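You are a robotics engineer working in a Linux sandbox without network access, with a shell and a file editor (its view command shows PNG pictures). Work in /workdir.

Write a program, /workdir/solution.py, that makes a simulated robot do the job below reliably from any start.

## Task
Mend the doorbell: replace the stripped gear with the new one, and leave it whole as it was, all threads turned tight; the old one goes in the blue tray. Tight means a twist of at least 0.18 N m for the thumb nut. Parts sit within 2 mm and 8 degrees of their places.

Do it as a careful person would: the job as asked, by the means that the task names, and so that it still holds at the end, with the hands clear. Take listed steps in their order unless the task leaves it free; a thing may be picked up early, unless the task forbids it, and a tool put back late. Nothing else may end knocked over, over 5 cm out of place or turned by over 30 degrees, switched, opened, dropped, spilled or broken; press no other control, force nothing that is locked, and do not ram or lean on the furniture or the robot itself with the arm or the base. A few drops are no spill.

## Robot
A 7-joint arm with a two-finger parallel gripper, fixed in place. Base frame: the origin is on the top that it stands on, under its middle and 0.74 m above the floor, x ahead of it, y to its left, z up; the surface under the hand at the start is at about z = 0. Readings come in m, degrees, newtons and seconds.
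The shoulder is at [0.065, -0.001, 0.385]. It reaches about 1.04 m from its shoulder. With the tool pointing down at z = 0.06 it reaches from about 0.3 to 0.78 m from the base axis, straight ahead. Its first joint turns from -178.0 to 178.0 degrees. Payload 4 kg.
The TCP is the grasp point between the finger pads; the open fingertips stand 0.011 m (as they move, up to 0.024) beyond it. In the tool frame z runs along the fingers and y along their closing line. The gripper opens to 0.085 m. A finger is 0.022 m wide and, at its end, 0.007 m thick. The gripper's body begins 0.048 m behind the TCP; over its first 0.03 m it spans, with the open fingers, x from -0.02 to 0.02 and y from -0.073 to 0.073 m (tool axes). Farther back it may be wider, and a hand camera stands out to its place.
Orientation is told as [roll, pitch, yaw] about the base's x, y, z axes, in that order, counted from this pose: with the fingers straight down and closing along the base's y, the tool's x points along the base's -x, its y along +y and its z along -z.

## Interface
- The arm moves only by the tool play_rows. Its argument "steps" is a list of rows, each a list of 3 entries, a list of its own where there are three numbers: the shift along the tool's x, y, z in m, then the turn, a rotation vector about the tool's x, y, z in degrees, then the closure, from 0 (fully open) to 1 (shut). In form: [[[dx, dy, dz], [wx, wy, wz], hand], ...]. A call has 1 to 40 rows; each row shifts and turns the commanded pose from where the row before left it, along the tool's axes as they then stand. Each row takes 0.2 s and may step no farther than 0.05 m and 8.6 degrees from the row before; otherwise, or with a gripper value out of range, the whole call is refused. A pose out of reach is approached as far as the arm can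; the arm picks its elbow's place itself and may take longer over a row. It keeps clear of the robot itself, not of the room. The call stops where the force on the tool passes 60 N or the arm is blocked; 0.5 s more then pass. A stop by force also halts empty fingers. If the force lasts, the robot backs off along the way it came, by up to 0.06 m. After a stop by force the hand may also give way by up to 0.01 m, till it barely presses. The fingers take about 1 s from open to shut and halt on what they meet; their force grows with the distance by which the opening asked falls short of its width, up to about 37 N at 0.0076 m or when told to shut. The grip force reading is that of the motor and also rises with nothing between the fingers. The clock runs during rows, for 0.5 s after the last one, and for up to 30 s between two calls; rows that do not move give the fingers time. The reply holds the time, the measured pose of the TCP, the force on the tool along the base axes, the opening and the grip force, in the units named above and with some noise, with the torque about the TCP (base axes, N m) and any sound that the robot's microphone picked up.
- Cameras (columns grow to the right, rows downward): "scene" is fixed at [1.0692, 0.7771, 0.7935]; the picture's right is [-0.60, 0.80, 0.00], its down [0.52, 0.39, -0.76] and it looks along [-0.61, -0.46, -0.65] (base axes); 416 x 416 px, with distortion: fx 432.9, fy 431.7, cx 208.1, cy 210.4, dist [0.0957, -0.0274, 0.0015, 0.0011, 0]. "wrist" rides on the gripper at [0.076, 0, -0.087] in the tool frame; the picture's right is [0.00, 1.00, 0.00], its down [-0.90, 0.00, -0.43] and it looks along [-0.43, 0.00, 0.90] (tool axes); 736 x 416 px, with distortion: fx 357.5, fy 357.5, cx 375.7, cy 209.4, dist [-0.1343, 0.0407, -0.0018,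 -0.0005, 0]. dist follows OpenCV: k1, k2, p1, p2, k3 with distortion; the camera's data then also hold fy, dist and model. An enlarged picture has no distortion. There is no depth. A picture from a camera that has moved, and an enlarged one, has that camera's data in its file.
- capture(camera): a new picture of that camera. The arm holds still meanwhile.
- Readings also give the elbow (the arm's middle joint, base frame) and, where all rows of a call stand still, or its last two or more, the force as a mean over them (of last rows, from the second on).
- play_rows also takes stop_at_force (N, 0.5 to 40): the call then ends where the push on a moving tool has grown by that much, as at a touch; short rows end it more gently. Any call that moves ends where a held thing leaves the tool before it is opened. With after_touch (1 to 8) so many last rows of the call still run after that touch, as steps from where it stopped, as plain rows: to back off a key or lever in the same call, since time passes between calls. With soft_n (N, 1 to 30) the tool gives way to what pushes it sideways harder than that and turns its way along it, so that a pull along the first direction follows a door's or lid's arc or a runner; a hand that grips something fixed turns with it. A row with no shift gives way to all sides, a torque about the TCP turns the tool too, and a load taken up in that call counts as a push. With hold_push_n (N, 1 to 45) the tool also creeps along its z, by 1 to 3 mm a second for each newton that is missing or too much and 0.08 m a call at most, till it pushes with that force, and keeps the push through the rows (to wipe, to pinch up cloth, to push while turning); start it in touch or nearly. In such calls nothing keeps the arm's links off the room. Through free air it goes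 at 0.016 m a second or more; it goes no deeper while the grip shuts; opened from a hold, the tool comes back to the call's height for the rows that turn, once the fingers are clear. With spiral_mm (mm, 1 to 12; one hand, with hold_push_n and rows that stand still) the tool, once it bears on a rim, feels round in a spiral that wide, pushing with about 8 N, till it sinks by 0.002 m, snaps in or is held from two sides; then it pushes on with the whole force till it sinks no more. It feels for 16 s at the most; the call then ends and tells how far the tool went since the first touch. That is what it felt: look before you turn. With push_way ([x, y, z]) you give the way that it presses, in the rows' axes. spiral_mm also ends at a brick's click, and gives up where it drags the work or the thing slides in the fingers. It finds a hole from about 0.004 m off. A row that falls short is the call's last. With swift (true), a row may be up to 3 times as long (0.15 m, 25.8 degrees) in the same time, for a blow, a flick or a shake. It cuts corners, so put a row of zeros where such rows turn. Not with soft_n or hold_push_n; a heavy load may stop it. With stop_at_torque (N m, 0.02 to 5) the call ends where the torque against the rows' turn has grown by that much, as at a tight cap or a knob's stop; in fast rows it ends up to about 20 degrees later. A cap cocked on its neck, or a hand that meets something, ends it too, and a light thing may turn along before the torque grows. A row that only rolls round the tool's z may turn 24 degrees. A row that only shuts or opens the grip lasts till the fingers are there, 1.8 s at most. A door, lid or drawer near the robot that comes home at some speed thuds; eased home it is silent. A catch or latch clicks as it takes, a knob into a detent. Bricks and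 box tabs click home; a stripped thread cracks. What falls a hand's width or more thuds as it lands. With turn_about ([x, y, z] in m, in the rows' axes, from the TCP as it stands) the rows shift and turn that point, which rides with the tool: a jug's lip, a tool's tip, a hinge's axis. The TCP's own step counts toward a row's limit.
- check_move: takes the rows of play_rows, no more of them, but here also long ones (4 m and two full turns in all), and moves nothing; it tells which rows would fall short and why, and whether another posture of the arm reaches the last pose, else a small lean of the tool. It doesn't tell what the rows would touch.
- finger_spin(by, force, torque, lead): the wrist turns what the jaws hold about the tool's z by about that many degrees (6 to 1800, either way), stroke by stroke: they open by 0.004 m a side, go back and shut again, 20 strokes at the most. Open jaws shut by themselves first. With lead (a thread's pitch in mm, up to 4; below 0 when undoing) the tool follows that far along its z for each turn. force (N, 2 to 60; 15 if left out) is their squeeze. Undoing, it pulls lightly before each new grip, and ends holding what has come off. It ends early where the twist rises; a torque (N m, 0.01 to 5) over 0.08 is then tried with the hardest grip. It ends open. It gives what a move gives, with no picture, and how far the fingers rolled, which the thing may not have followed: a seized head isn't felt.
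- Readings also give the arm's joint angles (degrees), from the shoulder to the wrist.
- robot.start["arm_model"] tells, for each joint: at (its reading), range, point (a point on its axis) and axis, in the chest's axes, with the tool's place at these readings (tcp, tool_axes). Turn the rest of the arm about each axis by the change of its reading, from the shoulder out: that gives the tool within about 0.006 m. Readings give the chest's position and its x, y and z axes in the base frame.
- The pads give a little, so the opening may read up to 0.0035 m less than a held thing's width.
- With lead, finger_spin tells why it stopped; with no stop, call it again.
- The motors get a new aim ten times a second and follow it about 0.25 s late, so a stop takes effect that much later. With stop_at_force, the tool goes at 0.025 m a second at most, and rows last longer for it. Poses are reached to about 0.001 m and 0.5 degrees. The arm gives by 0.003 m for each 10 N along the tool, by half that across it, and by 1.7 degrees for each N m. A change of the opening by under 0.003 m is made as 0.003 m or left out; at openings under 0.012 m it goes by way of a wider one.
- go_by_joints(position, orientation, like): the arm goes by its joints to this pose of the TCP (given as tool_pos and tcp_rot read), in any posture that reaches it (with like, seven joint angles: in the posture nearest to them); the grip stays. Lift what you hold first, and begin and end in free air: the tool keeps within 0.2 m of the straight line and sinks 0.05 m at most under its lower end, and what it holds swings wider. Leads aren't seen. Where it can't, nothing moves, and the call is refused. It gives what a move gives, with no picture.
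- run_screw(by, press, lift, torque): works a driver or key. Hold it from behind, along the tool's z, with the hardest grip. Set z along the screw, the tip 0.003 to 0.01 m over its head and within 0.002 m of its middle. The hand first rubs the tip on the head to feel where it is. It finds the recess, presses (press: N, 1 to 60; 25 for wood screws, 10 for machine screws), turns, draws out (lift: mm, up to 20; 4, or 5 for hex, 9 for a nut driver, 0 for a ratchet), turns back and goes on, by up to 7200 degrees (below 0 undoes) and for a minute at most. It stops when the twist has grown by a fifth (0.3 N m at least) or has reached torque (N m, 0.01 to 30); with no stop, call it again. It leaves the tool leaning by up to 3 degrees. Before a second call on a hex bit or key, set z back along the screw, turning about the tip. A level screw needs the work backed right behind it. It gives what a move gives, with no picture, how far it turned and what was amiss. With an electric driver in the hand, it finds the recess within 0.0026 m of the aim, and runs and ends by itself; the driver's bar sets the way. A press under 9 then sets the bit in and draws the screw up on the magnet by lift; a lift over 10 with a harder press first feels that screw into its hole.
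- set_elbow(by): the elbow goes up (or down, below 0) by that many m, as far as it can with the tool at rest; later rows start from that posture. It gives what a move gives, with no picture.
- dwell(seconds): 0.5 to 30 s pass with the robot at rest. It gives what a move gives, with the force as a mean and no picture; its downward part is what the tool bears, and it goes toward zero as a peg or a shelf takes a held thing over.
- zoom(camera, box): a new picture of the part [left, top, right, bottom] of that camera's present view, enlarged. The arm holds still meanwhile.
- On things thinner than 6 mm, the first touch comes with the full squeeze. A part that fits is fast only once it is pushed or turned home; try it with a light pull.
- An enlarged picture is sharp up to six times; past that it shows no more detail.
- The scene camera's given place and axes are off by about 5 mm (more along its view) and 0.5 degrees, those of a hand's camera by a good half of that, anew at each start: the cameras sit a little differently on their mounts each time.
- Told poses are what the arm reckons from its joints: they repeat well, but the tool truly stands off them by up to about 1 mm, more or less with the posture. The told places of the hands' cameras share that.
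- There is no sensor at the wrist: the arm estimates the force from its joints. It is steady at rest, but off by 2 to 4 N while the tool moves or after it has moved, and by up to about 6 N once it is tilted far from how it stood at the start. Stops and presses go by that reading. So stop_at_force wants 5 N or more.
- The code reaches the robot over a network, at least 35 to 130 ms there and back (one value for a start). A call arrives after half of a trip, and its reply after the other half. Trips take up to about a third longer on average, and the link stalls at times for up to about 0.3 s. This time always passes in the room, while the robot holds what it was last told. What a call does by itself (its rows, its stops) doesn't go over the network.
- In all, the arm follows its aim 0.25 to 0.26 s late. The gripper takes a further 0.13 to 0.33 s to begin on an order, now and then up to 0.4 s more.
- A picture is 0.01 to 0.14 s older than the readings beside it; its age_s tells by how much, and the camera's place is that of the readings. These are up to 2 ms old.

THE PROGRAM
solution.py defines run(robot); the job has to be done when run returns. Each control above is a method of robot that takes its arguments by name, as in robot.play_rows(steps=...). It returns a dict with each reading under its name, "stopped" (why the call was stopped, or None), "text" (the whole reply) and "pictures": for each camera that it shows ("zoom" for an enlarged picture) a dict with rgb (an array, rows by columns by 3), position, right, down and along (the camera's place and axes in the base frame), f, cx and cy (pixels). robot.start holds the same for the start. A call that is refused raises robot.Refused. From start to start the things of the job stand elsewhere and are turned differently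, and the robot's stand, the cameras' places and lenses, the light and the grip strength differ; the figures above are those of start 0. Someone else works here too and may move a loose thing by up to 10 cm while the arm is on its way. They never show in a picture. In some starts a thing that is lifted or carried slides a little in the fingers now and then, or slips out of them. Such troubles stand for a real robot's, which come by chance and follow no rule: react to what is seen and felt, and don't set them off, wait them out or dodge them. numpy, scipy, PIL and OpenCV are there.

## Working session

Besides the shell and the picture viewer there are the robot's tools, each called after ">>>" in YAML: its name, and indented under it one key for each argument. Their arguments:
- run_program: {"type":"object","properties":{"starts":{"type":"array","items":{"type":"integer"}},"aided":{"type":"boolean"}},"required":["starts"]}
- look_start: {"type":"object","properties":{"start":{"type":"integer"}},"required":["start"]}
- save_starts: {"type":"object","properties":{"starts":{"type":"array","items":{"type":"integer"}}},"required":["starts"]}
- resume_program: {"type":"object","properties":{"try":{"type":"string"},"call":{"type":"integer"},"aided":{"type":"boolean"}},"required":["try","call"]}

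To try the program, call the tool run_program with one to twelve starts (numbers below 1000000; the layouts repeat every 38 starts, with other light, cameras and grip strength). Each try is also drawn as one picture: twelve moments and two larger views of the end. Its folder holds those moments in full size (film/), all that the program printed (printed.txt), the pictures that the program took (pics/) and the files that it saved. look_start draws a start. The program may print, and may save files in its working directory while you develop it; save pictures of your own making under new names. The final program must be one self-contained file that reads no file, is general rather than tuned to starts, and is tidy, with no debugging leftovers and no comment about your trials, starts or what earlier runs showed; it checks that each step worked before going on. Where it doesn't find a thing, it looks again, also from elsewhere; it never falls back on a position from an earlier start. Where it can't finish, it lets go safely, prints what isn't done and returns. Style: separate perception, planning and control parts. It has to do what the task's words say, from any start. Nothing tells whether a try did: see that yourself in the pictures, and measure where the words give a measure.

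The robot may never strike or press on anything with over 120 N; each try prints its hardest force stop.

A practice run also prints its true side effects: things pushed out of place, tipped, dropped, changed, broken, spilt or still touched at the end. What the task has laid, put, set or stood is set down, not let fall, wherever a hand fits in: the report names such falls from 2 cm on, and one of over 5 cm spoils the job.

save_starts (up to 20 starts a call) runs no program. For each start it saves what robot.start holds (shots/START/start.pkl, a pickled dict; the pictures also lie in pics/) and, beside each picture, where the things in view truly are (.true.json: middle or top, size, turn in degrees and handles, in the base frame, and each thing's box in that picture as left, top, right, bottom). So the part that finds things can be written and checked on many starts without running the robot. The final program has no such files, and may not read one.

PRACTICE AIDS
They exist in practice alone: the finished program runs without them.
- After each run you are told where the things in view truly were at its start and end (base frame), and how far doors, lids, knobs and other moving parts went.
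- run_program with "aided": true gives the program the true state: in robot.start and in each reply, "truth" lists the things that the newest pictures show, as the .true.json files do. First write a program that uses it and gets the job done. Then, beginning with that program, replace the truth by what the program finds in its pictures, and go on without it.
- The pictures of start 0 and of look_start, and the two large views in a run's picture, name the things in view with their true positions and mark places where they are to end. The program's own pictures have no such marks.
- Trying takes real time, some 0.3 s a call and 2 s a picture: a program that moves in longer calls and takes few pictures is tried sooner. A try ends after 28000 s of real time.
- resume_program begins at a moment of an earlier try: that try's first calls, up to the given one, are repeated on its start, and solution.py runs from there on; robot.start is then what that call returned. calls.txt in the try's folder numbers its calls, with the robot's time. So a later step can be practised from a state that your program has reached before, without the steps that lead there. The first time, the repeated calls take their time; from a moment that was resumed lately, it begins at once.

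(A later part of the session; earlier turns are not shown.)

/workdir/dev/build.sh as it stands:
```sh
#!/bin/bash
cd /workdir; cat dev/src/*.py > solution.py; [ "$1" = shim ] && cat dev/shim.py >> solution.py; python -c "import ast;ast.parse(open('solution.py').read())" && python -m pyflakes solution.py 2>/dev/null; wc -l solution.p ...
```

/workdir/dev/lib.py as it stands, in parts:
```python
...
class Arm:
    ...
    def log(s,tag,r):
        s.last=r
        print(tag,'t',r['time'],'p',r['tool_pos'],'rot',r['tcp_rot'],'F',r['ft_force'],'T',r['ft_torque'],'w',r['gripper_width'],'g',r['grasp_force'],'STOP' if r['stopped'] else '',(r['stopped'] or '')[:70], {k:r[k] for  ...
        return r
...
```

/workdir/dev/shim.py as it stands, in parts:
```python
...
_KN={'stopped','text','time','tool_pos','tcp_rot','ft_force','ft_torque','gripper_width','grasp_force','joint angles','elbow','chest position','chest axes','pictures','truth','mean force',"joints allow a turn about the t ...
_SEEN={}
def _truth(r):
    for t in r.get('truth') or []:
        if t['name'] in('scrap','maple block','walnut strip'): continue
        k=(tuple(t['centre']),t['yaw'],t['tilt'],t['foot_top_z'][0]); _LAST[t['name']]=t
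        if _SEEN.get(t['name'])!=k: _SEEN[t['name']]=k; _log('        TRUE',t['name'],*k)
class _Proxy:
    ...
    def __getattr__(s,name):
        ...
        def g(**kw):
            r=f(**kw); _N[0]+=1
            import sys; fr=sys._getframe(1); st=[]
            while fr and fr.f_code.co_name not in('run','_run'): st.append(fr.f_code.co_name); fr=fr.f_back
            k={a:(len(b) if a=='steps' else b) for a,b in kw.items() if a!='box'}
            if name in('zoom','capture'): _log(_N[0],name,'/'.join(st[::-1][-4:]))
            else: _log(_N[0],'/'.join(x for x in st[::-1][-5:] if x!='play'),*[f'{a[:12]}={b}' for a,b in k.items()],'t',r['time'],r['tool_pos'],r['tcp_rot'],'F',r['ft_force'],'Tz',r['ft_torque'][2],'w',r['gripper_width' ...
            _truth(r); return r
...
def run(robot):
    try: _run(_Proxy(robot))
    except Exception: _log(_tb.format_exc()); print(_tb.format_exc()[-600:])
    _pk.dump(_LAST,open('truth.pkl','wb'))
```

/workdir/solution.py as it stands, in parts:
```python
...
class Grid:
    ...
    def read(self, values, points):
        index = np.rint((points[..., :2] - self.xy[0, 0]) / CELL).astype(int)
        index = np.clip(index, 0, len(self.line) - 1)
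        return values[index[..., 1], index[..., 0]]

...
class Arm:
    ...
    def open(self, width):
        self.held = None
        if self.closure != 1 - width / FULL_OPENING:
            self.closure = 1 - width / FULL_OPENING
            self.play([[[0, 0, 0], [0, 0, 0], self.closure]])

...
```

```bash
cd /workdir && grep FIT runs/015_start6/log.txt | tail -32 | sed 's/  */ /g' | cut -c1-150 | awk '{print}' | sed 's/\[[^]]*\] yaw/yaw/' ; tail -12 runs/015_start6/log.txt | cut -c1-260; grep -c "" runs/015_start6/log.txt; grep "{" runs/015_start6/log.txt | cut -c1-50,150-500 | head
```

```text
 FIT new gear yaw 148.3 lean 0.0 score 0.029 d [-4.3 -2.8 -0. ] cpu 0.1 ERR [-45.8 37.4 -0. ] yaw 13.3 truetilt 0
 FIT new gear yaw -133.1 lean 0.0 score 0.013 d [ 5.2 4.9 -0. ] cpu 0.1 ERR [-36.4 4.1 -0. ] yaw 1.9 truetilt 0
 FIT new gear yaw -45.1 lean 0.0 score 0.230 d [-0.6 -0.1 0. ] cpu 0.0 ERR [-1.2 -1. 0. ] yaw -0.1 truetilt 0
 FIT new gear yaw -45.1 lean 0.0 score 0.197 d [0.2 0.6 0. ] cpu 0.2 ERR [-1. -0.4 0. ] yaw -0.1 truetilt 0
 FIT new gear yaw -45.2 lean 0.0 score 0.164 d [-0.7 0.5 0. ] cpu 0.2 ERR [-0.6 0.1 0. ] yaw -0.2 truetilt 0
 FIT new gear yaw 39.1 lean 0.4 score 0.215 d [-0.9 -0.3 0.5] cpu 2.4 ERR [-0.9 -0.9 0.6] yaw 0.1 truetilt 1
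 FIT new gear yaw 39.1 lean 0.3 score 0.213 d [-0.3 -0.2 0. ] cpu 0.0 ERR [-1.2 -1.1 0.1] yaw 0.1 truetilt 1
 FIT new gear yaw 6.8 lean 0.0 score 0.275 d [ 0.1 -0.2 0. ] cpu 0.5 ERR [ 0. -1.1 0. ] yaw -0.2 truetilt 0
 FIT new gear yaw 6.7 lean 0.0 score 0.286 d [-0.4 -0.3 0. ] cpu 0.2 ERR [-0.4 -1.4 0. ] yaw -0.3 truetilt 0
 FIT new gear yaw -134.9 lean 0.2 score 0.304 d [-0.6 -1.9 1.4] cpu 2.3 ERR [-0.2 -0.4 0.6] yaw 0.1 truetilt 0
 FIT new gear yaw -134.9 lean 0.2 score 0.304 d [0. 0. 0.] cpu 0.1 ERR [-0.2 -0.4 0.6] yaw 0.1 truetilt 0
 FIT new gear yaw -135.4 lean 0.0 score 0.365 d [ 1. -0.3 1. ] cpu 0.4 ERR [-0.7 -0.2 1. ] yaw -0.4 truetilt 0
 FIT pinion yaw 45.0 lean 0.0 score 0.198 d [ 0.3 -0.4 0. ] cpu 0.5 ERR [-1. -0. -0.5] yaw -0.0 truetilt 0
 FIT pinion yaw 45.0 lean 0.0 score 0.177 d [-0.9 -0.4 0. ] cpu 0.3 ERR [-0.9 0.6 -0.5] yaw -0.0 truetilt 0
 FIT pinion yaw 45.0 lean 0.5 score 0.165 d [ 0.3 -0.4 0.7] cpu 2.6 ERR [-0.7 -0.5 -0. ] yaw -0.0 truetilt 0
 FIT pinion yaw 45.0 lean 0.1 score 0.156 d [-0.4 0.4 0. ] cpu 0.0 ERR [-1. -0.1 -0.7] yaw -0.0 truetilt 0
 FIT pinion yaw 44.7 lean 0.0 score 0.216 d [ 1. -0.3 0.9] cpu 0.4 ERR [-0.7 -0.4 0.4] yaw -0.3 truetilt 0
 FIT striker yaw 44.5 lean 0.0 score 0.189 d [-0.4 -0.8 0. ] cpu 1.2 ERR [-0.6 -0.7 0. ] yaw -0.5 truetilt 0
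 FIT striker yaw 44.3 lean 0.0 score 0.180 d [-0.2 0.3 0. ] cpu 0.1 ERR [-0.8 -0.5 0. ] yaw 0.3 truetilt 0
 FIT striker yaw 44.9 lean 0.1 score 0.194 d [0.1 0.1 0.5] cpu 5.1 ERR [-0.7 -0.8 0.3] yaw -0.1 truetilt 0
 FIT striker yaw 44.7 lean 0.1 score 0.191 d [-0.2 -0.2 0. ] cpu 0.0 ERR [-0.9 -1. -0.2] yaw -0.3 truetilt 0
 FIT striker yaw 44.9 lean 0.0 score 0.165 d [0.9 0.5 0.7] cpu 0.5 ERR [-0.2 -0.5 0.7] yaw -0.1 truetilt 0
 FIT gong yaw -19.1 lean 0.0 score 0.245 d [ 0.6 -0.1 0. ] cpu 0.2 ERR [-1.4 0.4 0. ] yaw -0.1 truetilt 0
 FIT gong yaw -19.1 lean 0.0 score 0.246 d [-0.1 -0.3 0. ] cpu 0.2 ERR [-1.5 0.1 0. ] yaw -0.1 truetilt 0
 FIT gong yaw -19.0 lean 0.2 score 0.205 d [0.4 0. 0.2] cpu 0.3 ERR [-0.8 -0.6 0.6] yaw -0.0 truetilt 0
 FIT gong yaw -19.0 lean 0.2 score 0.202 d [-0.1 0. 0. ] cpu 0.0 ERR [-0.8 -0.6 0.4] yaw -0.0 truetilt 0
 FIT gong yaw -19.0 lean 0.0 score 0.211 d [ 0.2 -0.2 0.4] cpu 0.2 ERR [-0.6 0. 0.4] yaw -0.0 truetilt 0
 FIT thumb nut yaw 105.8 lean 0.0 score 0.200 d [-0.3 -0.2 0. ] cpu 0.3 ERR [-0.8 -0.8 0.5] yaw -0.2 truetilt 0
 FIT thumb nut yaw 104.8 lean 0.0 score 0.267 d [ 0.2 -0.7 0. ] cpu 0.2 ERR [-0.6 -0.5 0.5] yaw -0.2 truetilt 0
 FIT thumb nut yaw -150.2 lean 0.2 score 0.371 d [-0.7 -0.9 -0.4] cpu 1.1 ERR [-0.7 -1. -0.2] yaw -0.2 truetilt 0
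 FIT thumb nut yaw -150.0 lean 0.2 score 0.360 d [-0.1 0.3 0. ] cpu 0.1 ERR [-0.8 -0.8 0.1] yaw 0.0 truetilt 0
 FIT thumb nut yaw 28.5 lean 0.0 score 0.271 d [-0. -0.1 0.3] cpu 0.4 ERR [-0.1 -0.4 0.8] yaw -0.5 truetilt 0
270 mend/tighten/grip_nut/move steps=1 t 510.2 [0.6356, -0.1983, 0.1088] [0.1, -0.1, -73.9] F [-1.2, 1.3, 0.4] Tz -0.05 w 0.0376 j3 -57 j7 92  
271 mend/tighten/grip_nut/shut steps=1 t 511.7 [0.6366, -0.1978, 0.1087] [-0.2, 0.1, -74.0] F [1.9, 2.1, -0.4] Tz -0.16 w 0.0256 j3 -57 j7 92  
272 mend/tighten/roll steps=11 t 515.9 [0.6353, -0.1989, 0.1093] [0.2, -0.1, 36.4] F [-1.6, -0.1, -1.6] Tz 0.35 w 0.0256 j3 50 j7 -94  
        TRUE thumb nut (0.636, -0.198, 0.094) -61.0 0 0.082
273 mend/tighten/open steps=1 t 517.0 [0.6356, -0.1984, 0.1091] [0.2, -0.1, 35.9] F [-0.8, 2.3, -0.5] Tz -0.07 w 0.0376 j3 50 j7 -95  
274 mend/tighten/move steps=16 t 520.8 [0.6359, -0.1984, 0.1086] [0.0, -0.4, 161.2] F [-0.7, 1.8, -0.3] Tz 0.06 w 0.0376 j3 23 j7 15  
275 mend/tighten/twist_home by=60 force=30 torque=0.3 lead=1.0 t 535.8 [0.636, -0.1976, 0.1084] [0.0, -0.2, 147.6] F [0.5, 1.3, -0.9] Tz 0.0 w 0.0396 j3 25 j7 3 STOP the twist at the wrist rose to the torque asked for {'fingers rolled': 37.0, 'strokes': 2}
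276 mend/tighten/open steps=1 t 536.6 [0.636, -0.1976, 0.1084] [0.0, -0.2, 147.6] F [0.5, 1.3, -0.9] Tz 0.0 w 0.0396 j3 25 j7 3  
277 mend/tighten/rise/move steps=1 t 537.4 [0.6356, -0.1978, 0.1486] [0.0, -0.1, 147.7] F [-0.4, 1.6, -1.4] Tz -0.06 w 0.0396 j3 25 j7 2  
278 zoom tighten/is_seated/sight/close
    FIT thumb nut [ 0.6359 -0.1984  0.0823] yaw 28.5 lean 0.0 score 0.271 d [-0.  -0.1  0.3] cpu 0.4 ERR [-0.1 -0.4  0.8] yaw -0.5 truetilt 0
279 mend/move steps=2 t 538.8 [0.6357, -0.1972, 0.22] [0.0, -0.1, 147.6] F [0.9, 0.5, -0.1] Tz 0.02 w 0.0396 j3 26 j7 0  
422
275 mend/tighten/twist_home by=60 force=30 torque= j3 25 j7 3 STOP the twist at the wrist rose to the torque asked for {'fingers rolled': 37.0, 'strokes': 2}
```

View /workdir/runs/015_start6/film.png

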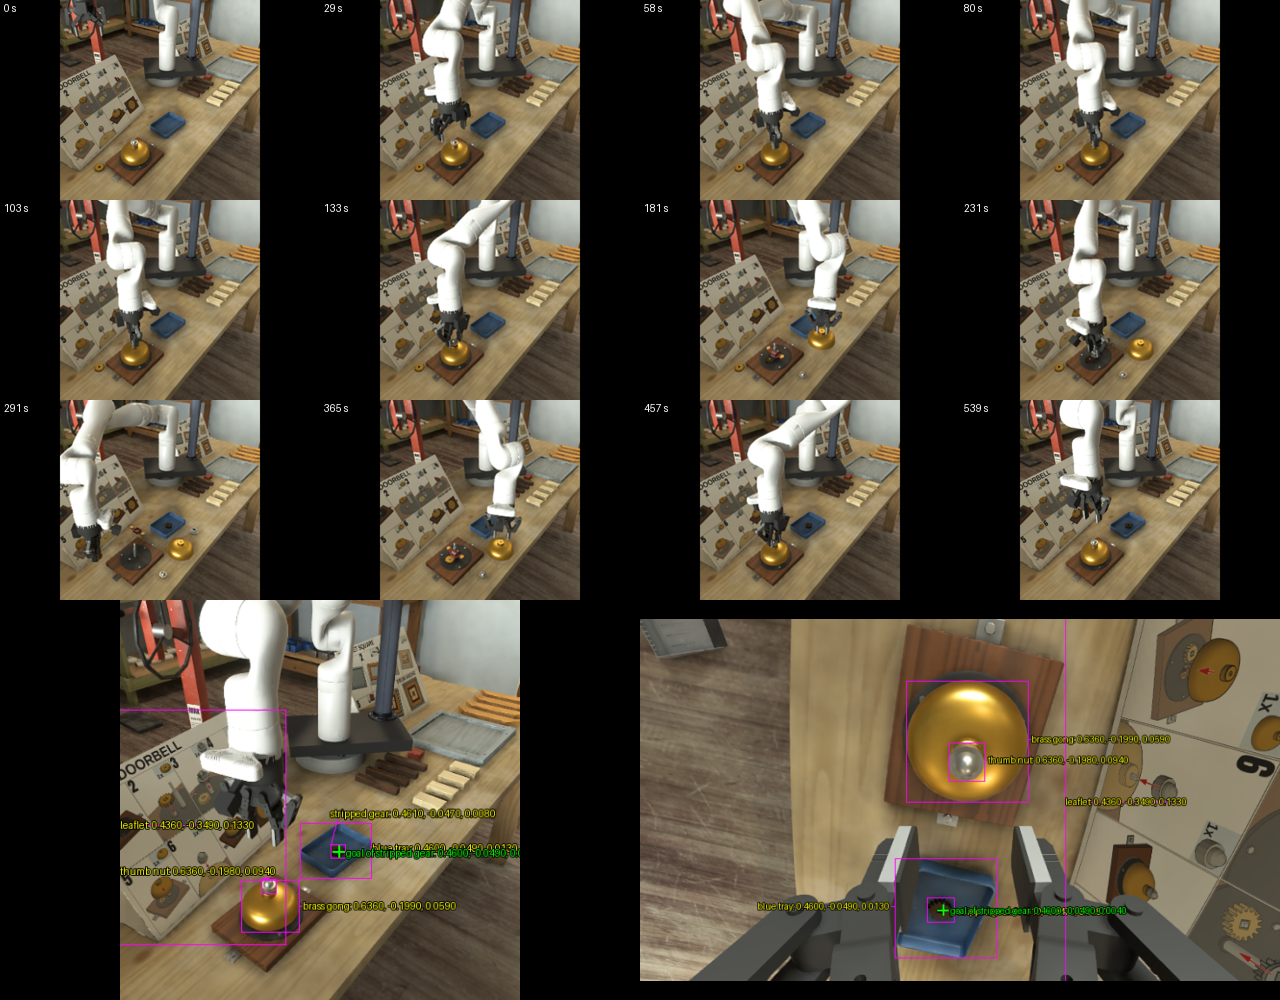

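```bash
cd /workdir && python3 - <<'E'
s=open('dev/shim.py').read()
s=s.replace("""        if t['name'] in('scrap','maple block','walnut strip'): continue
""","""        if 'yaw' not in t or 'tilt' not in t or 'foot_top_z' not in t or t['name'] in('scrap','maple block','walnut strip'): continue
""")
s=s.replace("k=(tuple(t['centre']),t['yaw'],t['tilt'],t['foot_top_z'][0]); _LAST[t['name']]=t","k=(tuple(t['centre']),t['yaw'],t['tilt'],t['foot_top_z'][0]); _LAST[t['name']]=t; _FIRST.setdefault(t['name'],t)")
s=s.replace("_SEEN={}","_SEEN={}; _FIRST={}")
s=s.replace("_pk.dump(_LAST,open('truth.pkl','wb'))","_pk.dump((_FIRST,_LAST),open('truth.pkl','wb'))")
s=s.replace("r['stopped'][:110]","r['stopped'][:200]")
open('dev/shim.py','w').write(s)
E
cat dev/build.sh; dev/build.sh shim; tail -3 solution.py
```

```text
#!/bin/bash
cd /workdir; cat dev/src/*.py > solution.py; [ "$1" = shim ] && cat dev/shim.py >> solution.py; python -c "import ast;ast.parse(open('solution.py').read())" && python -m pyflakes solution.py 2>/dev/null; wc -l solution.py
1316 solution.py
    try: _run(_Proxy(robot))
    except Exception: _log(_tb.format_exc()); print(_tb.format_exc()[-600:])
    _pk.dump((_FIRST,_LAST),open('truth.pkl','wb'))
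```

>>> run_program:
  starts: [0,1,2,3,4,5,7,8,13,15,20,24]
  aided: true

```text
start 0: the program ran to its end; ended at 565 s after 289 calls; force stops 0; side effects: none; picture: runs/016_start0/film.png
truly, at the start (base frame, m): new gear middle [0.798, 0.232, 0.004], turned -127.0 degrees; brass gong middle [0.59, 0.41, 0.059], turned -180.0 degrees; thumb nut middle [0.59, 0.41, 0.094], turned -180.0 degrees; scrap top [0.36, 0.39, 0.004], turned 176.0 degrees; maple block middle [0.056, 0.465, 0.01], turned -90.0 degrees; maple block middle [-0.016, 0.465, 0.01], turned -89.0 degrees; walnut strip middle [0.064, 0.31, 0.01], turned -89.0 degrees; walnut strip middle [0.011, 0.31, 0.01], turned -89.0 degrees; maple block middle [-0.088, 0.465, 0.01], turned -90.0 degrees; walnut strip middle [-0.042, 0.31, 0.01], turned -89.0 degrees; walnut strip middle [-0.095, 0.31, 0.01], turned -88.0 degrees; blue tray middle [0.36, 0.39, 0.013], turned 176.0 degrees; maple block middle [-0.16, 0.465, 0.01], turned -89.0 degrees
truly, at the end (base frame, m): brass gong middle [0.59, 0.411, 0.059], turned -180.0 degrees; thumb nut middle [0.59, 0.41, 0.094], turned -2.0 degrees; stripped gear middle [0.359, 0.391, 0.008], turned -93.0 degrees; scrap top [0.36, 0.39, 0.004], turned 176.0 degrees; leaflet middle [0.495, 0.161, 0.133], turned 176.0 degrees; blue tray middle [0.36, 0.39, 0.013], turned 176.0 degrees
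The doorbell is mended.

start 1: the program ran to its end; ended at 380 s after 203 calls; force stops 0; side effects: none; picture: runs/016_start1/film.png
truly, at the start (base frame, m): new gear middle [0.647, 0.29, 0.004], turned -169.0 degrees; brass gong middle [0.49, 0.41, 0.059], turned -180.0 degrees; thumb nut middle [0.49, 0.41, 0.094], turned -180.0 degrees; scrap top [0.26, 0.39, 0.004], turned 176.0 degrees; blue tray middle [0.26, 0.39, 0.013], turned 176.0 degrees; maple block middle [-0.044, 0.465, 0.01], turned -90.0 degrees; walnut strip middle [-0.036, 0.31, 0.01], turned -89.0 degrees
truly, at the end (base frame, m): new gear middle [0.518, 0.41, 0.031], turned 180.0 degrees; steel pinion middle [0.49, 0.41, 0.039], turned 180.0 degrees; red striker middle [0.49, 0.411, 0.045], turned -90.0 degrees; brass gong middle [0.376, 0.487, 0.033], turned -169.0 degrees; thumb nut middle [0.489, 0.534, 0.012], turned -101.0 degrees; stripped gear middle [0.261, 0.39, 0.008], turned -90.0 degrees; scrap top [0.26, 0.39, 0.004], turned 176.0 degrees; blue tray middle [0.26, 0.39, 0.013], turned 176.0 degrees; leaflet middle [0.516, 0.107, 0.133], turned 168.0 degrees
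 1141, in slide_on
    self.travel(self.over(seat @ self.hold.inverse()))
    ~~~~~~~~~~~^^^^^^^^^^^^^^^^^^^^^^^^^^^^^^^^^^^^^^^
  File "solution.py", line 866, in travel
    self.arm.move(*plan_route(self.room, self.arm.aim, goal, self.arm.width, *self.load()))
    ~~~~~~~~~~~~~^^^^^^^^^^^^^^^^^^^^^^^^^^^^^^^^^^^^^^^^^^^^^^^^^^^^^^^^^^^^^^^^^^^^^^^^^^
  File "solution.py", line 751, in move
    self.check_load()
    ~~~~~~~~~~~~~~~^^
  File "solution.py", line 740, in check_load
    raise Lost(f"the {part.name} slipped out of the fingers")
<run_path>.Lost: the gong slipped out of the fingers

start 2: the program ran to its end; ended at 588 s after 289 calls; force stops 0; side effects: none; picture: runs/016_start2/film.png
truly, at the start (base frame, m): new gear middle [0.696, 0.333, 0.004], turned -142.0 degrees; brass gong middle [0.59, 0.41, 0.059], turned -180.0 degrees; thumb nut middle [0.59, 0.41, 0.094], turned -180.0 degrees; scrap top [0.36, 0.39, 0.004], turned 176.0 degrees; blue tray middle [0.36, 0.39, 0.013], turned 176.0 degrees; maple block middle [0.056, 0.465, 0.01], turned -90.0 degrees; walnut strip middle [0.064, 0.31, 0.01], turned -89.0 degrees; walnut strip middle [0.011, 0.31, 0.01], turned -89.0 degrees; maple block middle [-0.016, 0.465, 0.01], turned -89.0 degrees; walnut strip middle [-0.042, 0.31, 0.01], turned -89.0 degrees
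truly, at the end (base frame, m): brass gong middle [0.59, 0.411, 0.059], turned -179.0 degrees; thumb nut middle [0.59, 0.41, 0.094], turned -20.0 degrees; stripped gear middle [0.36, 0.391, 0.008], turned -93.0 degrees; scrap top [0.36, 0.39, 0.004], turned 176.0 degrees; blue tray middle [0.36, 0.39, 0.013], turned 176.0 degrees; leaflet middle [0.43, 0.073, 0.133], turned -168.0 degrees
The doorbell is mended.

start 3: the program ran to its end; ended at 282 s after 148 calls; force stops 0; side effects: none; picture: runs/016_start3/film.png
truly, at the start (base frame, m): new gear middle [0.772, -0.144, 0.004], turned -71.0 degrees; brass gong middle [0.636, -0.057, 0.059], turned 135.0 degrees; thumb nut middle [0.636, -0.057, 0.094], turned 135.0 degrees; scrap top [0.46, 0.092, 0.004], turned 131.0 degrees; maple block middle [0.298, 0.36, 0.01], turned -135.0 degrees; blue tray middle [0.46, 0.092, 0.013], turned 131.0 degrees; maple block middle [0.247, 0.411, 0.01], turned -134.0 degrees; walnut strip middle [0.194, 0.245, 0.01], turned -135.0 degrees; walnut strip middle [0.156, 0.282, 0.01], turned -134.0 degrees; maple block middle [0.196, 0.462, 0.01], turned -135.0 degrees; walnut strip middle [0.119, 0.32, 0.01], turned -134.0 degrees
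truly, at the end (base frame, m): new gear middle [0.705, -0.203, 0.004], turned -71.0 degrees; steel pinion middle [0.52, 0.005, 0.012], turned 134.0 degrees; red striker middle [0.6, -0.229, 0.005], turned -135.0 degrees; brass gong middle [0.605, 0.126, 0.023], turned 135.0 degrees; thumb nut middle [0.718, 0.042, 0.012], turned -150.0 degrees; stripped gear middle [0.575, -0.009, 0.023], turned 167.0 degrees; scrap top [0.46, 0.092, 0.004], turned 131.0 degrees; blue tray middle [0.46, 0.092, 0.013], turned 131.0 degrees; leaflet middle [0.413, -0.23, 0.133], turned 118.0 degrees; walnut strip middle [0.194, 0.245, 0.01], turned -135.0 degrees; maple block middle [0.298, 0.36, 0.01], turned -135.0 degrees
    self.scrap()
    ~~~~~~~~~~^^
  File "solution.py", line 1178, in scrap
    self.travel(tool)
    ~~~~~~~~~~~^^^^^^
  File "solution.py", line 866, in travel
    self.arm.move(*plan_route(self.room, self.arm.aim, goal, self.arm.width, *self.load()))
    ~~~~~~~~~~~~~^^^^^^^^^^^^^^^^^^^^^^^^^^^^^^^^^^^^^^^^^^^^^^^^^^^^^^^^^^^^^^^^^^^^^^^^^^
  File "solution.py", line 751, in move
    self.check_load()
    ~~~~~~~~~~~~~~~^^
  File "solution.py", line 740, in check_load
    raise Lost(f"the {part.name} slipped out of the fingers")
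<run_path>.Lost: the stripped gear slipped out of the fingers

start 4: the program ran to its end; ended at 541 s after 289 calls; force stops 0; side effects: none; picture: runs/016_start4/film.png
truly, at the start (base frame, m): new gear middle [0.839, -0.266, 0.004], turned -79.0 degrees; brass gong middle [0.636, -0.057, 0.059], turned 135.0 degrees; thumb nut middle [0.636, -0.057, 0.094], turned 135.0 degrees; scrap top [0.46, 0.092, 0.004], turned 131.0 degrees; leaflet middle [0.391, -0.207, 0.133], turned 151.0 degrees; blue tray middle [0.46, 0.092, 0.013], turned 131.0 degrees
truly, at the end (base frame, m): brass gong middle [0.636, -0.057, 0.059], turned 135.0 degrees; thumb nut middle [0.636, -0.057, 0.094], turned -77.0 degrees; stripped gear middle [0.459, 0.094, 0.008], turned -138.0 degrees; scrap top [0.46, 0.092, 0.004], turned 131.0 degrees; blue tray middle [0.46, 0.092, 0.013], turned 131.0 degrees; leaflet middle [0.391, -0.207, 0.133], turned 151.0 degrees
Traceback (most recent call last):
  File "solution.py", line 1314, in run
    try: _run(_Proxy(robot))
         ~~~~^^^^^^^^^^^^^^^
  File "solution.py", line 1270, in run
    Job(robot).mend()
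    ~~~~~~~~~~~~~~~^^
  File "solution.py", line 1265, in mend
    self.tighten(THREAD_TURN - STROKE)
    ~~~~~~~~~~~~^^^^^^^^^^^^^^^^^^^^^^
  File "solution.py", line 1250, in tighten
    raise Failure("the thumb nut isn't tight")
<run_path>.Failure: the thumb nut isn't tight

start 5: the program ran to its end; ended at 576 s after 301 calls; force stops 0; side effects: none; picture: runs/016_start5/film.png
truly, at the start (base frame, m): new gear middle [0.761, -0.244, 0.004], turned -83.0 degrees; brass gong middle [0.636, -0.198, 0.059], turned 135.0 degrees; thumb nut middle [0.636, -0.198, 0.094], turned 135.0 degrees; scrap top [0.46, -0.05, 0.004], turned 131.0 degrees; blue tray middle [0.46, -0.05, 0.013], turned 131.0 degrees; leaflet middle [0.453, -0.45, 0.133], turned 121.0 degrees
truly, at the end (base frame, m): brass gong middle [0.637, -0.199, 0.059], turned 135.0 degrees; thumb nut middle [0.636, -0.198, 0.094], turned -62.0 degrees; stripped gear middle [0.462, -0.047, 0.008], turned -138.0 degrees; scrap top [0.46, -0.05, 0.004], turned 131.0 degrees; blue tray middle [0.46, -0.05, 0.013], turned 131.0 degrees; leaflet middle [0.453, -0.45, 0.133], turned 121.0 degrees
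The doorbell is mended.

start 7: the program ran to its end; ended at 541 s after 289 calls; force stops 0; side effects: none; picture: runs/016_start7/film.png
truly, at the start (base frame, m): new gear middle [0.769, -0.18, 0.004], turned -111.0 degrees; brass gong middle [0.566, -0.127, 0.059], turned 135.0 degrees; thumb nut middle [0.566, -0.127, 0.094], turned 135.0 degrees; scrap top [0.389, 0.021, 0.004], turned 131.0 degrees; leaflet middle [0.263, -0.232, 0.133], turned 116.0 degrees
truly, at the end (base frame, m): brass gong middle [0.566, -0.127, 0.059], turned 135.0 degrees; thumb nut middle [0.566, -0.127, 0.094], turned -26.0 degrees; stripped gear middle [0.39, 0.021, 0.008], turned -137.0 degrees; scrap top [0.389, 0.021, 0.004], turned 131.0 degrees; blue tray middle [0.389, 0.021, 0.013], turned 131.0 degrees; leaflet middle [0.263, -0.232, 0.133], turned 116.0 degrees
The doorbell is mended.

start 8: the program ran to its end; ended at 243 s after 132 calls; force stops 0; side effects: none; picture: runs/016_start8/film.png
truly, at the start (base frame, m): new gear middle [0.568, -0.271, 0.004], turned -94.0 degrees; brass gong middle [0.566, -0.127, 0.059], turned 135.0 degrees; thumb nut middle [0.566, -0.127, 0.094], turned 135.0 degrees; scrap top [0.389, 0.021, 0.004], turned 131.0 degrees; leaflet middle [0.359, -0.367, 0.133], turned 118.0 degrees; blue tray middle [0.389, 0.021, 0.013], turned 131.0 degrees
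truly, at the end (base frame, m): new gear middle [0.568, -0.271, 0.004], turned -94.0 degrees; steel pinion middle [0.735, -0.152, 0.012], turned 135.0 degrees; red striker middle [0.532, 0.054, 0.005], turned -136.0 degrees; brass gong middle [0.694, -0.274, 0.023], turned 135.0 degrees; thumb nut middle [0.654, -0.04, 0.012], turned -129.0 degrees; stripped gear middle [0.615, -0.113, 0.028], turned 150.0 degrees; blue tray middle [0.389, 0.021, 0.013], turned 131.0 degrees; leaflet middle [0.359, -0.367, 0.133], turned 118.0 degrees
    self.scrap()
    ~~~~~~~~~~^^
  File "solution.py", line 1178, in scrap
    self.travel(tool)
    ~~~~~~~~~~~^^^^^^
  File "solution.py", line 866, in travel
    self.arm.move(*plan_route(self.room, self.arm.aim, goal, self.arm.width, *self.load()))
    ~~~~~~~~~~~~~^^^^^^^^^^^^^^^^^^^^^^^^^^^^^^^^^^^^^^^^^^^^^^^^^^^^^^^^^^^^^^^^^^^^^^^^^^
  File "solution.py", line 751, in move
    self.check_load()
    ~~~~~~~~~~~~~~~^^
  File "solution.py", line 740, in check_load
    raise Lost(f"the {part.name} slipped out of the fingers")
<run_path>.Lost: the stripped gear slipped out of the fingers

start 13: the program ran to its end; ended at 50 s after 27 calls; force stops 0; side effects: none; picture: runs/016_start13/film.png
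truly, at the start (base frame, m): new gear middle [0.833, -0.397, 0.004], turned 130.0 degrees; brass gong middle [0.601, -0.163, 0.059], turned 135.0 degrees; thumb nut middle [0.601, -0.163, 0.094], turned 135.0 degrees; scrap top [0.424, -0.014, 0.004], turned 131.0 degrees; blue tray middle [0.424, -0.014, 0.013], turned 131.0 degrees
truly, at the end (base frame, m): new gear middle [0.831, -0.438, 0.004], turned -17.0 degrees; brass gong middle [0.601, -0.163, 0.059], turned 135.0 degrees; thumb nut middle [0.601, -0.163, 0.094], turned 135.0 degrees; scrap top [0.424, -0.014, 0.004], turned 131.0 degrees; orbital sander cord middle [1.016, -0.595, 0.009]
3, in set_down
    self.travel(self.over(spot @ self.hold.inverse()))
    ~~~~~~~~~~~^^^^^^^^^^^^^^^^^^^^^^^^^^^^^^^^^^^^^^^
  File "solution.py", line 866, in travel
    self.arm.move(*plan_route(self.room, self.arm.aim, goal, self.arm.width, *self.load()))
    ~~~~~~~~~~~~~^^^^^^^^^^^^^^^^^^^^^^^^^^^^^^^^^^^^^^^^^^^^^^^^^^^^^^^^^^^^^^^^^^^^^^^^^^
  File "solution.py", line 751, in move
    self.check_load()
    ~~~~~~~~~~~~~~~^^
  File "solution.py", line 740, in check_load
    raise Lost(f"the {part.name} slipped out of the fingers")
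<run_path>.Lost: the new gear slipped out of the fingers

start 15: the program ran to its end; ended at 566 s after 286 calls; force stops 0; side effects: none; picture: runs/016_start15/film.png
truly, at the start (base frame, m): new gear middle [0.769, 0.445, 0.004], turned -123.0 degrees; brass gong middle [0.49, 0.41, 0.059], turned -180.0 degrees; thumb nut middle [0.49, 0.41, 0.094], turned -180.0 degrees; scrap top [0.26, 0.39, 0.004], turned 176.0 degrees; blue tray middle [0.26, 0.39, 0.013], turned 176.0 degrees; walnut strip middle [-0.036, 0.31, 0.01], turned -89.0 degrees; maple block middle [-0.044, 0.465, 0.01], turned -90.0 degrees; walnut strip middle [-0.089, 0.31, 0.01], turned -89.0 degrees; leaflet middle [0.345, 0.077, 0.133], turned 174.0 degrees; maple block middle [-0.116, 0.465, 0.01], turned -89.0 degrees
truly, at the end (base frame, m): brass gong middle [0.489, 0.411, 0.059], turned -180.0 degrees; thumb nut middle [0.49, 0.41, 0.094], turned 15.0 degrees; stripped gear middle [0.259, 0.393, 0.008], turned -93.0 degrees; scrap top [0.26, 0.39, 0.004], turned 176.0 degrees; blue tray middle [0.26, 0.39, 0.013], turned 176.0 degrees; leaflet middle [0.345, 0.077, 0.133], turned 174.0 degrees
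The doorbell is mended.

start 20: the program ran to its end; ended at 298 s after 163 calls; force stops 0; side effects: none; picture: runs/016_start20/film.png
truly, at the start (base frame, m): new gear middle [0.256, -0.555, 0.004], turned -91.0 degrees; brass gong middle [0.26, -0.39, 0.059], turned 90.0 degrees; thumb nut middle [0.26, -0.39, 0.094], turned 90.0 degrees; scrap top [0.24, -0.16, 0.004], turned 86.0 degrees
truly, at the end (base frame, m): new gear middle [0.26, -0.418, 0.031], turned -180.0 degrees; steel pinion middle [0.398, -0.364, 0.012], turned 90.0 degrees; red striker middle [0.363, -0.234, 0.005], turned -180.0 degrees; brass gong middle [0.363, -0.547, 0.023], turned 90.0 degrees; thumb nut middle [0.387, -0.433, 0.012], turned -179.0 degrees; stripped gear middle [0.244, -0.159, 0.008], turned 174.0 degrees; scrap top [0.24, -0.16, 0.004], turned 86.0 degrees; blue tray middle [0.24, -0.16, 0.013], turned 86.0 degrees; leaflet middle [0.031, -0.4, 0.133], turned 81.0 degrees
141, in slide_on
    self.travel(self.over(seat @ self.hold.inverse()))
    ~~~~~~~~~~~^^^^^^^^^^^^^^^^^^^^^^^^^^^^^^^^^^^^^^^
  File "solution.py", line 866, in travel
    self.arm.move(*plan_route(self.room, self.arm.aim, goal, self.arm.width, *self.load()))
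    ~~~~~~~~~~~~~^^^^^^^^^^^^^^^^^^^^^^^^^^^^^^^^^^^^^^^^^^^^^^^^^^^^^^^^^^^^^^^^^^^^^^^^^^
  File "solution.py", line 751, in move
    self.check_load()
    ~~~~~~~~~~~~~~~^^
  File "solution.py", line 740, in check_load
    raise Lost(f"the {part.name} slipped out of the fingers")
<run_path>.Lost: the pinion slipped out of the fingers

start 24: the program ran to its end; ended at 571 s after 288 calls; force stops 0; side effects: none; picture: runs/016_start24/film.png
truly, at the start (base frame, m): new gear middle [0.851, -0.267, 0.004], turned -35.0 degrees; brass gong middle [0.636, -0.127, 0.059], turned 135.0 degrees; thumb nut middle [0.636, -0.127, 0.094], turned 135.0 degrees; scrap top [0.46, 0.021, 0.004], turned 131.0 degrees; leaflet middle [0.376, -0.343, 0.133], turned 138.0 degrees
truly, at the end (base frame, m): brass gong middle [0.637, -0.128, 0.059], turned 135.0 degrees; thumb nut middle [0.636, -0.127, 0.094], turned -25.0 degrees; blue tray middle [0.46, 0.021, 0.013], turned 131.0 degrees; leaflet middle [0.376, -0.343, 0.133], turned 138.0 degrees
Traceback (most recent call last):
  File "solution.py", line 1314, in run
    try: _run(_Proxy(robot))
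         ~~~~^^^^^^^^^^^^^^^
  File "solution.py", line 1270, in run
    Job(robot).mend()
    ~~~~~~~~~~~~~~~^^
  File "solution.py", line 1265, in mend
    self.tighten(THREAD_TURN - STROKE)
    ~~~~~~~~~~~~^^^^^^^^^^^^^^^^^^^^^^
  File "solution.py", line 1250, in tighten
    raise Failure("the thumb nut isn't tight")
<run_path>.Failure: the thumb nut isn't tight
```

```bash
cd /workdir; cat > dev/tl.sh <<'E'
#!/bin/bash
# tl.sh run pattern before after
grep -v "^[0-9]* \(zoom\|capture\)" runs/$1/log.txt | grep -v '^  File\|^    [a-z~^]\|^Trace' | sed -e 's/ steps=/ s/; s/stop_at_forc/f/; s/ Tz [-0-9.]* / /; s/ j3 [-0-9]* j7 [-0-9]*//; s/^ *//; s/ cpu [0-9.]*//; s/lean/l/; s/truetilt/tt/; s/, /,/g; s/  */ /g; s/stopped in row/row/; s/the force on the tool changed by as much as was asked/touch/' | grep -B$3 -A$4 -- "$2" | cut -c1-${5:-220}
E
chmod +x dev/tl.sh; for s in 1 3 8 13 20; do echo "== $s"; dev/tl.sh 016_start$s "Lost" 11 0 300; done
```

```text
== 1
199 fetch/grip/lower/feel s8 f=8 t 375.0 [0.3328,0.5149,0.0614] [-0.1,0.1,-136.4] F [-0.3,-0.7,-1.2] w 0.0422 
200 put_on/fetch/grip/shut s1 t 376.4 [0.3327,0.5148,0.0613] [-0.1,0.1,-136.4] F [-0.2,-0.5,-0.9] w 0.0258 
TRUE brass gong (0.333,0.514,0.023) 180.0 0 0.0
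FIT gong [0.333 0.514 0. ] yaw 43.6 l 0.0 score 0.195 d [ 0.3 -0.3 0. ] ERR [ 0. -0. 0.] yaw -0.4 tt 0
202 put_on/fetch/rise/move s2 t 377.8 [0.3324,0.5138,0.1197] [-0.1,0.0,-136.4] F [0.1,-0.8,-2.4] w 0.0258 
TRUE brass gong (0.332,0.513,0.081) 180.0 0 0.058
203 put_on/slide_on/travel/move s9 t 380.2 [0.4712,0.4231,0.1653] [-0.1,0.0,-136.4] F [0.3,-0.3,-1.3] w 0.0 STOP row 9: the held thing left the tool; the commanded pose is now the measured one 
TRUE brass gong (0.376,0.487,0.033) -169.0 11 -0.005
~~~~^^^^^^^^^^^^^^^
Job(robot).mend()
~~~~~~~~~~~~~^^^^^^^^^^^^^
<run_path>.Lost: the gong slipped out of the fingers
== 3
143 take_off/grip/settle/move s1 t 272.0 [0.6558,-0.0757,0.1279] [0.0,0.2,134.6] F [-1.2,-0.8,0.6] w 0.0492 
144 take_off/grip/lower/feel s20 f=8 t 276.6 [0.6561,-0.076,0.0516] [0.0,0.2,134.6] F [-1.3,-0.9,2.8] w 0.0492 
145 mend/take_off/grip/shut s1 t 277.9 [0.6558,-0.0759,0.0514] [0.0,0.2,134.6] F [-1.4,-0.4,2.9] w 0.0356 
TRUE stripped gear (0.656,-0.077,0.031) 135.0 0 0.027
FIT new gear [ 0.6552 -0.0757 0.027 ] yaw -45.4 l 0.0 score 0.160 d [-0.3 0.4 0. ] ERR [-0.8 1.3 0. ] yaw -0.4 tt 0
147 mend/take_off/feel s4 f=12 t 279.6 [0.6558,-0.0764,0.0661] [0.0,0.2,134.6] F [-0.8,-0.9,1.1] w 0.0356 
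TRUE stripped gear (0.656,-0.078,0.046) 135.0 0 0.042
148 mend/scrap/travel/move s14 t 282.1 [0.5505,0.0145,0.1402] [0.2,0.1,-178.5] F [-1.1,-0.8,0.8] w 0.0 STOP row 9: the held thing left the tool; the commanded pose is now the measured one 
TRUE stripped gear (0.575,-0.009,0.023) 167.0 0 0.019
~~~~^^^^^^^^^^^^^^^
Job(robot).mend()
<run_path>.Lost: the stripped gear slipped out of the fingers
== 8
127 take_off/grip/settle/move s1 t 234.2 [0.5848,-0.1463,0.1276] [0.0,-0.1,135.3] F [-0.4,2.1,-1.9] w 0.0491 
128 take_off/grip/lower/feel s19 f=8 t 238.5 [0.5852,-0.1469,0.0509] [0.1,-0.1,135.3] F [-0.2,2.0,0.0] w 0.0491 
129 mend/take_off/grip/shut s1 t 239.9 [0.5853,-0.1464,0.0511] [0.1,-0.1,135.0] F [-0.1,0.9,0.8] w 0.0357 
TRUE stripped gear (0.586,-0.147,0.031) 135.0 0 0.027
FIT new gear [ 0.5853 -0.1463 0.027 ] yaw -44.8 l 0.0 score 0.130 d [0. 0.1 0. ] ERR [-0.7 0.7 0. ] yaw 0.2 tt 0
131 mend/take_off/feel s4 f=12 t 241.5 [0.5856,-0.1465,0.0656] [0.0,-0.1,135.0] F [-0.6,2.8,0.5] w 0.0357 
TRUE stripped gear (0.586,-0.147,0.045) 135.0 0 0.041
132 mend/scrap/travel/move s14 t 242.8 [0.5559,-0.1212,0.1307] [0.0,0.1,147.4] F [1.5,2.0,0.7] w 0.0 STOP row 5: the held thing left the tool; the commanded pose is now the measured one 
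TRUE stripped gear (0.615,-0.113,0.028) 150.0 180 0.024
~~~~^^^^^^^^^^^^^^^
Job(robot).mend()
<run_path>.Lost: the stripped gear slipped out of the fingers
== 13
23 at_hand/grip/lower/feel s14 f=8 t 45.5 [0.8221,-0.3946,0.0267] [0.2,40.0,163.6] F [-0.2,-1.2,-1.5] w 0.0491 
24 mend/at_hand/grip/shut s1 t 46.8 [0.8215,-0.3946,0.0274] [-0.1,39.8,163.4] F [0.3,-0.5,-1.1] w 0.0352 
TRUE new gear (0.832,-0.397,0.004) 130.0 0 0.0
FIT new gear [ 0.8314 -0.3973 0. ] yaw 39.8 l 0.0 score 0.308 d [0.3 0. 0. ] ERR [-0.6 -0.3 0. ] yaw -0.2 tt 0
26 mend/at_hand/rise/move s3 t 48.5 [0.8214,-0.3945,0.0882] [-0.2,39.8,163.3] F [-0.4,-0.9,-1.5] w 0.0352 
TRUE new gear (0.832,-0.396,0.065) 130.0 0 0.061
27 park/set_down/travel/move s6 t 49.9 [0.8185,-0.3908,0.088] [-0.1,39.9,162.4] F [0.1,-0.7,-1.6] w 0.0 STOP row 1: the held thing left the tool; the commanded pose is now the measured one 
TRUE new gear (0.831,-0.438,0.004) -17.0 0 0.0
~~~~^^^^^^^^^^^^^^^
Job(robot).mend()
~~~~~~~~~~~~~^^^^^^
<run_path>.Lost: the new gear slipped out of the fingers
== 20
159 fetch/grip/lower/feel s11 f=8 t 293.2 [0.3882,-0.3456,0.0379] [-0.1,-0.1,90.3] F [1.7,0.1,1.6] w 0.0332 
160 put_on/fetch/grip/shut s1 t 294.5 [0.3882,-0.3456,0.0381] [-0.1,-0.1,90.3] F [1.4,0.3,2.0] w 0.018 
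TRUE steel pinion (0.388,-0.346,0.012) 90.0 0 0.0
FIT pinion [ 0.3885 -0.3451 0. ] yaw 0.4 l 0.0 score 0.172 d [0.6 0.4 0. ] ERR [ 0.5 0.9 -0.5] yaw 0.4 tt 0
162 put_on/fetch/rise/move s2 t 295.8 [0.3883,-0.3456,0.0961] [0.1,0.2,90.2] F [1.1,1.2,-2.4] w 0.018 
TRUE steel pinion (0.388,-0.346,0.07) 90.0 0 0.058
163 put_on/slide_on/travel/move s7 t 297.6 [0.2947,-0.3771,0.1415] [0.0,0.2,90.3] F [1.5,2.2,0.5] w 0.0 STOP row 6: the held thing left the tool; the commanded pose is now the measured one 
TRUE steel pinion (0.398,-0.364,0.012) 90.0 0 0.0
~~~~^^^^^^^^^^^^^^^
Job(robot).mend()
~~~~~~~~~~~~~^^^^^^^^^^^^^
<run_path>.Lost: the pinion slipped out of the fingers
```

```bash
cd /workdir && for s in 4 24; do echo "== $s"; dev/tl.sh 016_start$s "Failure" 14 0 400; done; grep -h twist_home runs/016_*/log.txt | grep STOP | sed 's/.*STOP//'
```

```text
== 4
280 mend/tighten/open s1 t 516.0 [0.6363,-0.058,0.1095] [0.2,0.0,49.1] F [-0.9,0.5,-0.7] w 0.0383 
281 mend/tighten/roll s11 t 520.0 [0.6364,-0.058,0.1092] [0.1,-0.1,-60.5] F [0.6,-0.3,-1.0] w 0.0383 
282 mend/tighten/grip_nut/move s1 t 520.7 [0.6363,-0.0578,0.1091] [0.1,-0.1,-60.7] F [0.6,-0.2,-0.8] w 0.0383 
283 mend/tighten/grip_nut/shut s1 t 522.1 [0.6366,-0.0576,0.1093] [0.1,-0.2,-60.7] F [1.4,-0.4,0.7] w 0.0256 
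284 mend/tighten/roll s11 t 526.2 [0.6356,-0.0575,0.1092] [0.0,-0.1,49.3] F [-4.3,1.1,-1.9] w 0.0256 
TRUE thumb nut (0.636,-0.057,0.094) -76.0 0 0.082
285 mend/tighten/open s1 t 527.7 [0.6356,-0.0574,0.1093] [0.0,-0.1,49.2] F [-0.7,0.9,-2.8] w 0.0376 
286 mend/tighten/move s16 t 531.7 [0.6363,-0.0582,0.1083] [-0.1,-0.3,174.4] F [0.5,1.7,-1.3] w 0.0376 
287 mend/tighten/twist_home by=60 force=30 torque=0.3 lead=1.0 t 539.6 [0.6362,-0.0566,0.1089] [-0.1,-0.1,114.5] F [-0.4,0.5,-0.6] w 0.0383 {'fingers rolled': 60.0,'strokes': 1}
TRUE thumb nut (0.636,-0.057,0.094) -77.0 0 0.082
288 mend/tighten/open s1 t 540.4 [0.6362,-0.0566,0.1089] [-0.1,-0.1,114.5] F [-0.4,0.4,-0.6] w 0.0383 
289 mend/tighten/rise/move s1 t 541.1 [0.6364,-0.0566,0.1496] [-0.2,0.0,114.5] F [-0.8,1.3,-0.5] w 0.0383 
~~~~^^^^^^^^^^^^^^^
Job(robot).mend()
<run_path>.Failure: the thumb nut isn't tight
== 24
279 mend/tighten/open s1 t 537.0 [0.6347,-0.1279,0.1093] [0.3,-0.1,42.6] F [1.0,1.8,1.7] w 0.0385 
280 mend/tighten/roll s11 t 541.2 [0.6351,-0.128,0.1091] [0.0,-0.1,-67.4] F [0.3,0.2,0.5] w 0.0385 
281 mend/tighten/grip_nut/move s1 t 542.0 [0.635,-0.128,0.1092] [0.1,-0.1,-67.4] F [0.2,0.2,0.7] w 0.0385 
282 mend/tighten/grip_nut/shut s1 t 543.4 [0.6359,-0.1275,0.1083] [0.3,-0.1,-67.4] F [3.2,1.6,1.2] w 0.0259 
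283 mend/tighten/roll s11 t 547.5 [0.6349,-0.1284,0.1094] [0.0,-0.3,42.6] F [-0.8,0.2,2.8] w 0.0259 
TRUE thumb nut (0.636,-0.127,0.094) -24.0 0 0.082
284 mend/tighten/open s1 t 548.7 [0.6352,-0.1275,0.1083] [0.0,-0.2,42.6] F [-0.1,1.1,0.8] w 0.0385 
285 mend/tighten/move s16 t 552.5 [0.6353,-0.1279,0.1085] [-0.2,-0.1,167.6] F [-0.3,-0.5,0.9] w 0.0385 
286 mend/tighten/twist_home by=60 force=30 torque=0.3 lead=1.0 t 569.0 [0.6353,-0.1264,0.1084] [-0.1,0.1,108.5] F [-0.1,0.6,0.7] w 0.0389 {'fingers rolled': 60.0,'strokes': 3}
TRUE thumb nut (0.636,-0.127,0.094) -25.0 0 0.082
287 mend/tighten/open s1 t 569.8 [0.6354,-0.1264,0.1085] [-0.1,0.1,108.5] F [-0.3,0.7,1.0] w 0.0389 
288 mend/tighten/rise/move s1 t 570.6 [0.6352,-0.126,0.1488] [-0.2,0.2,108.5] F [0.3,-0.1,0.7] w 0.0389 
~~~~^^^^^^^^^^^^^^^
Job(robot).mend()
<run_path>.Failure: the thumb nut isn't tight
 the twist at the wrist rose to the torque asked for {'fingers rolled': 36.0, 'strokes': 2}
 the twist at the wrist rose to the torque asked for {'fingers rolled': 17.0, 'strokes': 2}
 the twist at the wrist rose to the torque asked for {'fingers rolled': 2.0, 'strokes': 2}
 the twist at the wrist rose to the torque asked for {'fingers rolled': 22.0, 'strokes': 2}
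 the twist at the wrist rose to the torque asked for {'fingers rolled': 1.0, 'strokes': 2}
```

```bash
cd /workdir
for s in 0 2 4 5 7 15 24; do echo "== $s"; grep -v "^[0-9]* \(zoom\|capture\)" runs/016_start$s/log.txt | grep -A1 "tighten/\(roll\|open\|twist\)" | grep -v "^--\|grip_nut\|FIT" | tail -17 | awk '/TRUE/{printf "[nut %s] ",$7; next} {for(i=1;i<=NF;i++) if($i=="Tz") t=$(i+1); n=split($2,a,"/"); printf "%s:%s ",a[n],t} END{print ""}'; done; grep -h "grasp_force\|grip" runs/016_start4/calls.txt | head -3; head -5 runs/016_start4/calls.txt | cut -c1-200; ls runs/010_start10 | head -40 | tr '\n' ' '
```

```text
== 0
open:0.02 roll:0.04 roll:-0.11 [nut -171.0] open:-0.09 roll:-0.05 roll:0.29 [nut 0.0] open:0.02 roll:-0.2 roll:0.25 [nut -2.0] open:-0.04 move:-0.11 twist_home:-0.01 open:0.0 move:-0.04 
== 2
roll:0.07 [nut 170.0] open:0.04 [nut 169.0] roll:0.13 roll:0.26 [nut -18.0] open:0.07 roll:0.08 roll:0.39 [nut -19.0] open:0.17 move:0.16 twist_home:0.09 [nut -20.0] open:0.08 move:0.15 
== 4
roll:0.01 roll:0.06 [nut 117.0] open:-0.09 roll:-0.07 roll:0.12 [nut -75.0] open:-0.02 roll:-0.07 roll:-0.03 [nut -76.0] open:-0.15 move:0.03 twist_home:0.01 [nut -77.0] open:0.02 move:-0.05 
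== 5
open:0.17 roll:-0.11 roll:-0.01 [nut 131.0] open:0.05 roll:-0.05 roll:0.4 [nut -61.0] open:0.01 roll:0.01 roll:0.44 [nut -62.0] open:-0.02 move:0.06 twist_home:0.11 open:0.11 move:-0.01 
== 7
roll:-0.22 roll:-0.19 [nut 167.0] open:-0.21 roll:-0.02 roll:0.07 [nut -24.0] open:-0.01 roll:-0.01 roll:0.1 [nut -25.0] open:-0.1 move:-0.02 twist_home:-0.09 [nut -26.0] open:-0.09 move:-0.07 
== 15
open:-0.02 roll:-0.01 roll:-0.08 [nut -154.0] open:-0.02 roll:-0.07 roll:0.08 [nut 16.0] open:-0.13 roll:0.01 roll:0.05 [nut 15.0] open:-0.17 move:-0.14 twist_home:-0.05 open:-0.04 move:-0.08 
== 24
roll:-0.08 [nut 167.0] open:-0.02 [nut 166.0] roll:-0.15 roll:-0.03 [nut -23.0] open:-0.18 roll:-0.11 roll:0.14 [nut -24.0] open:-0.01 move:-0.09 twist_home:-0.15 [nut -25.0] open:-0.15 move:0.07 
1 1.5 s play_rows
2 1.5 s capture
3 4.1 s play_rows
4 4.1 s capture
5 6.7 s play_rows
calls.txt film film.png finger_20_-1.pkl finger_20_1.pkl finger_36_-1.pkl finger_36_1.pkl finger_60_-1.pkl finger_60_1.pkl finger_85_-1.pkl finger_85_1.pkl new_gear.pkl old_gear.pkl old_hand.pkl pics pinion_hand.pkl post-135.pkl post-225.pkl post-315.pkl post-45.pkl post_a.pkl post_pinion.pkl post_striker.pkl printed.txt red striker_table.pkl solution.py spindle.pkl steel pinion_table.pkl striker_grip.pkl striker_hand.pkl stripped gear_table.pkl 
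```

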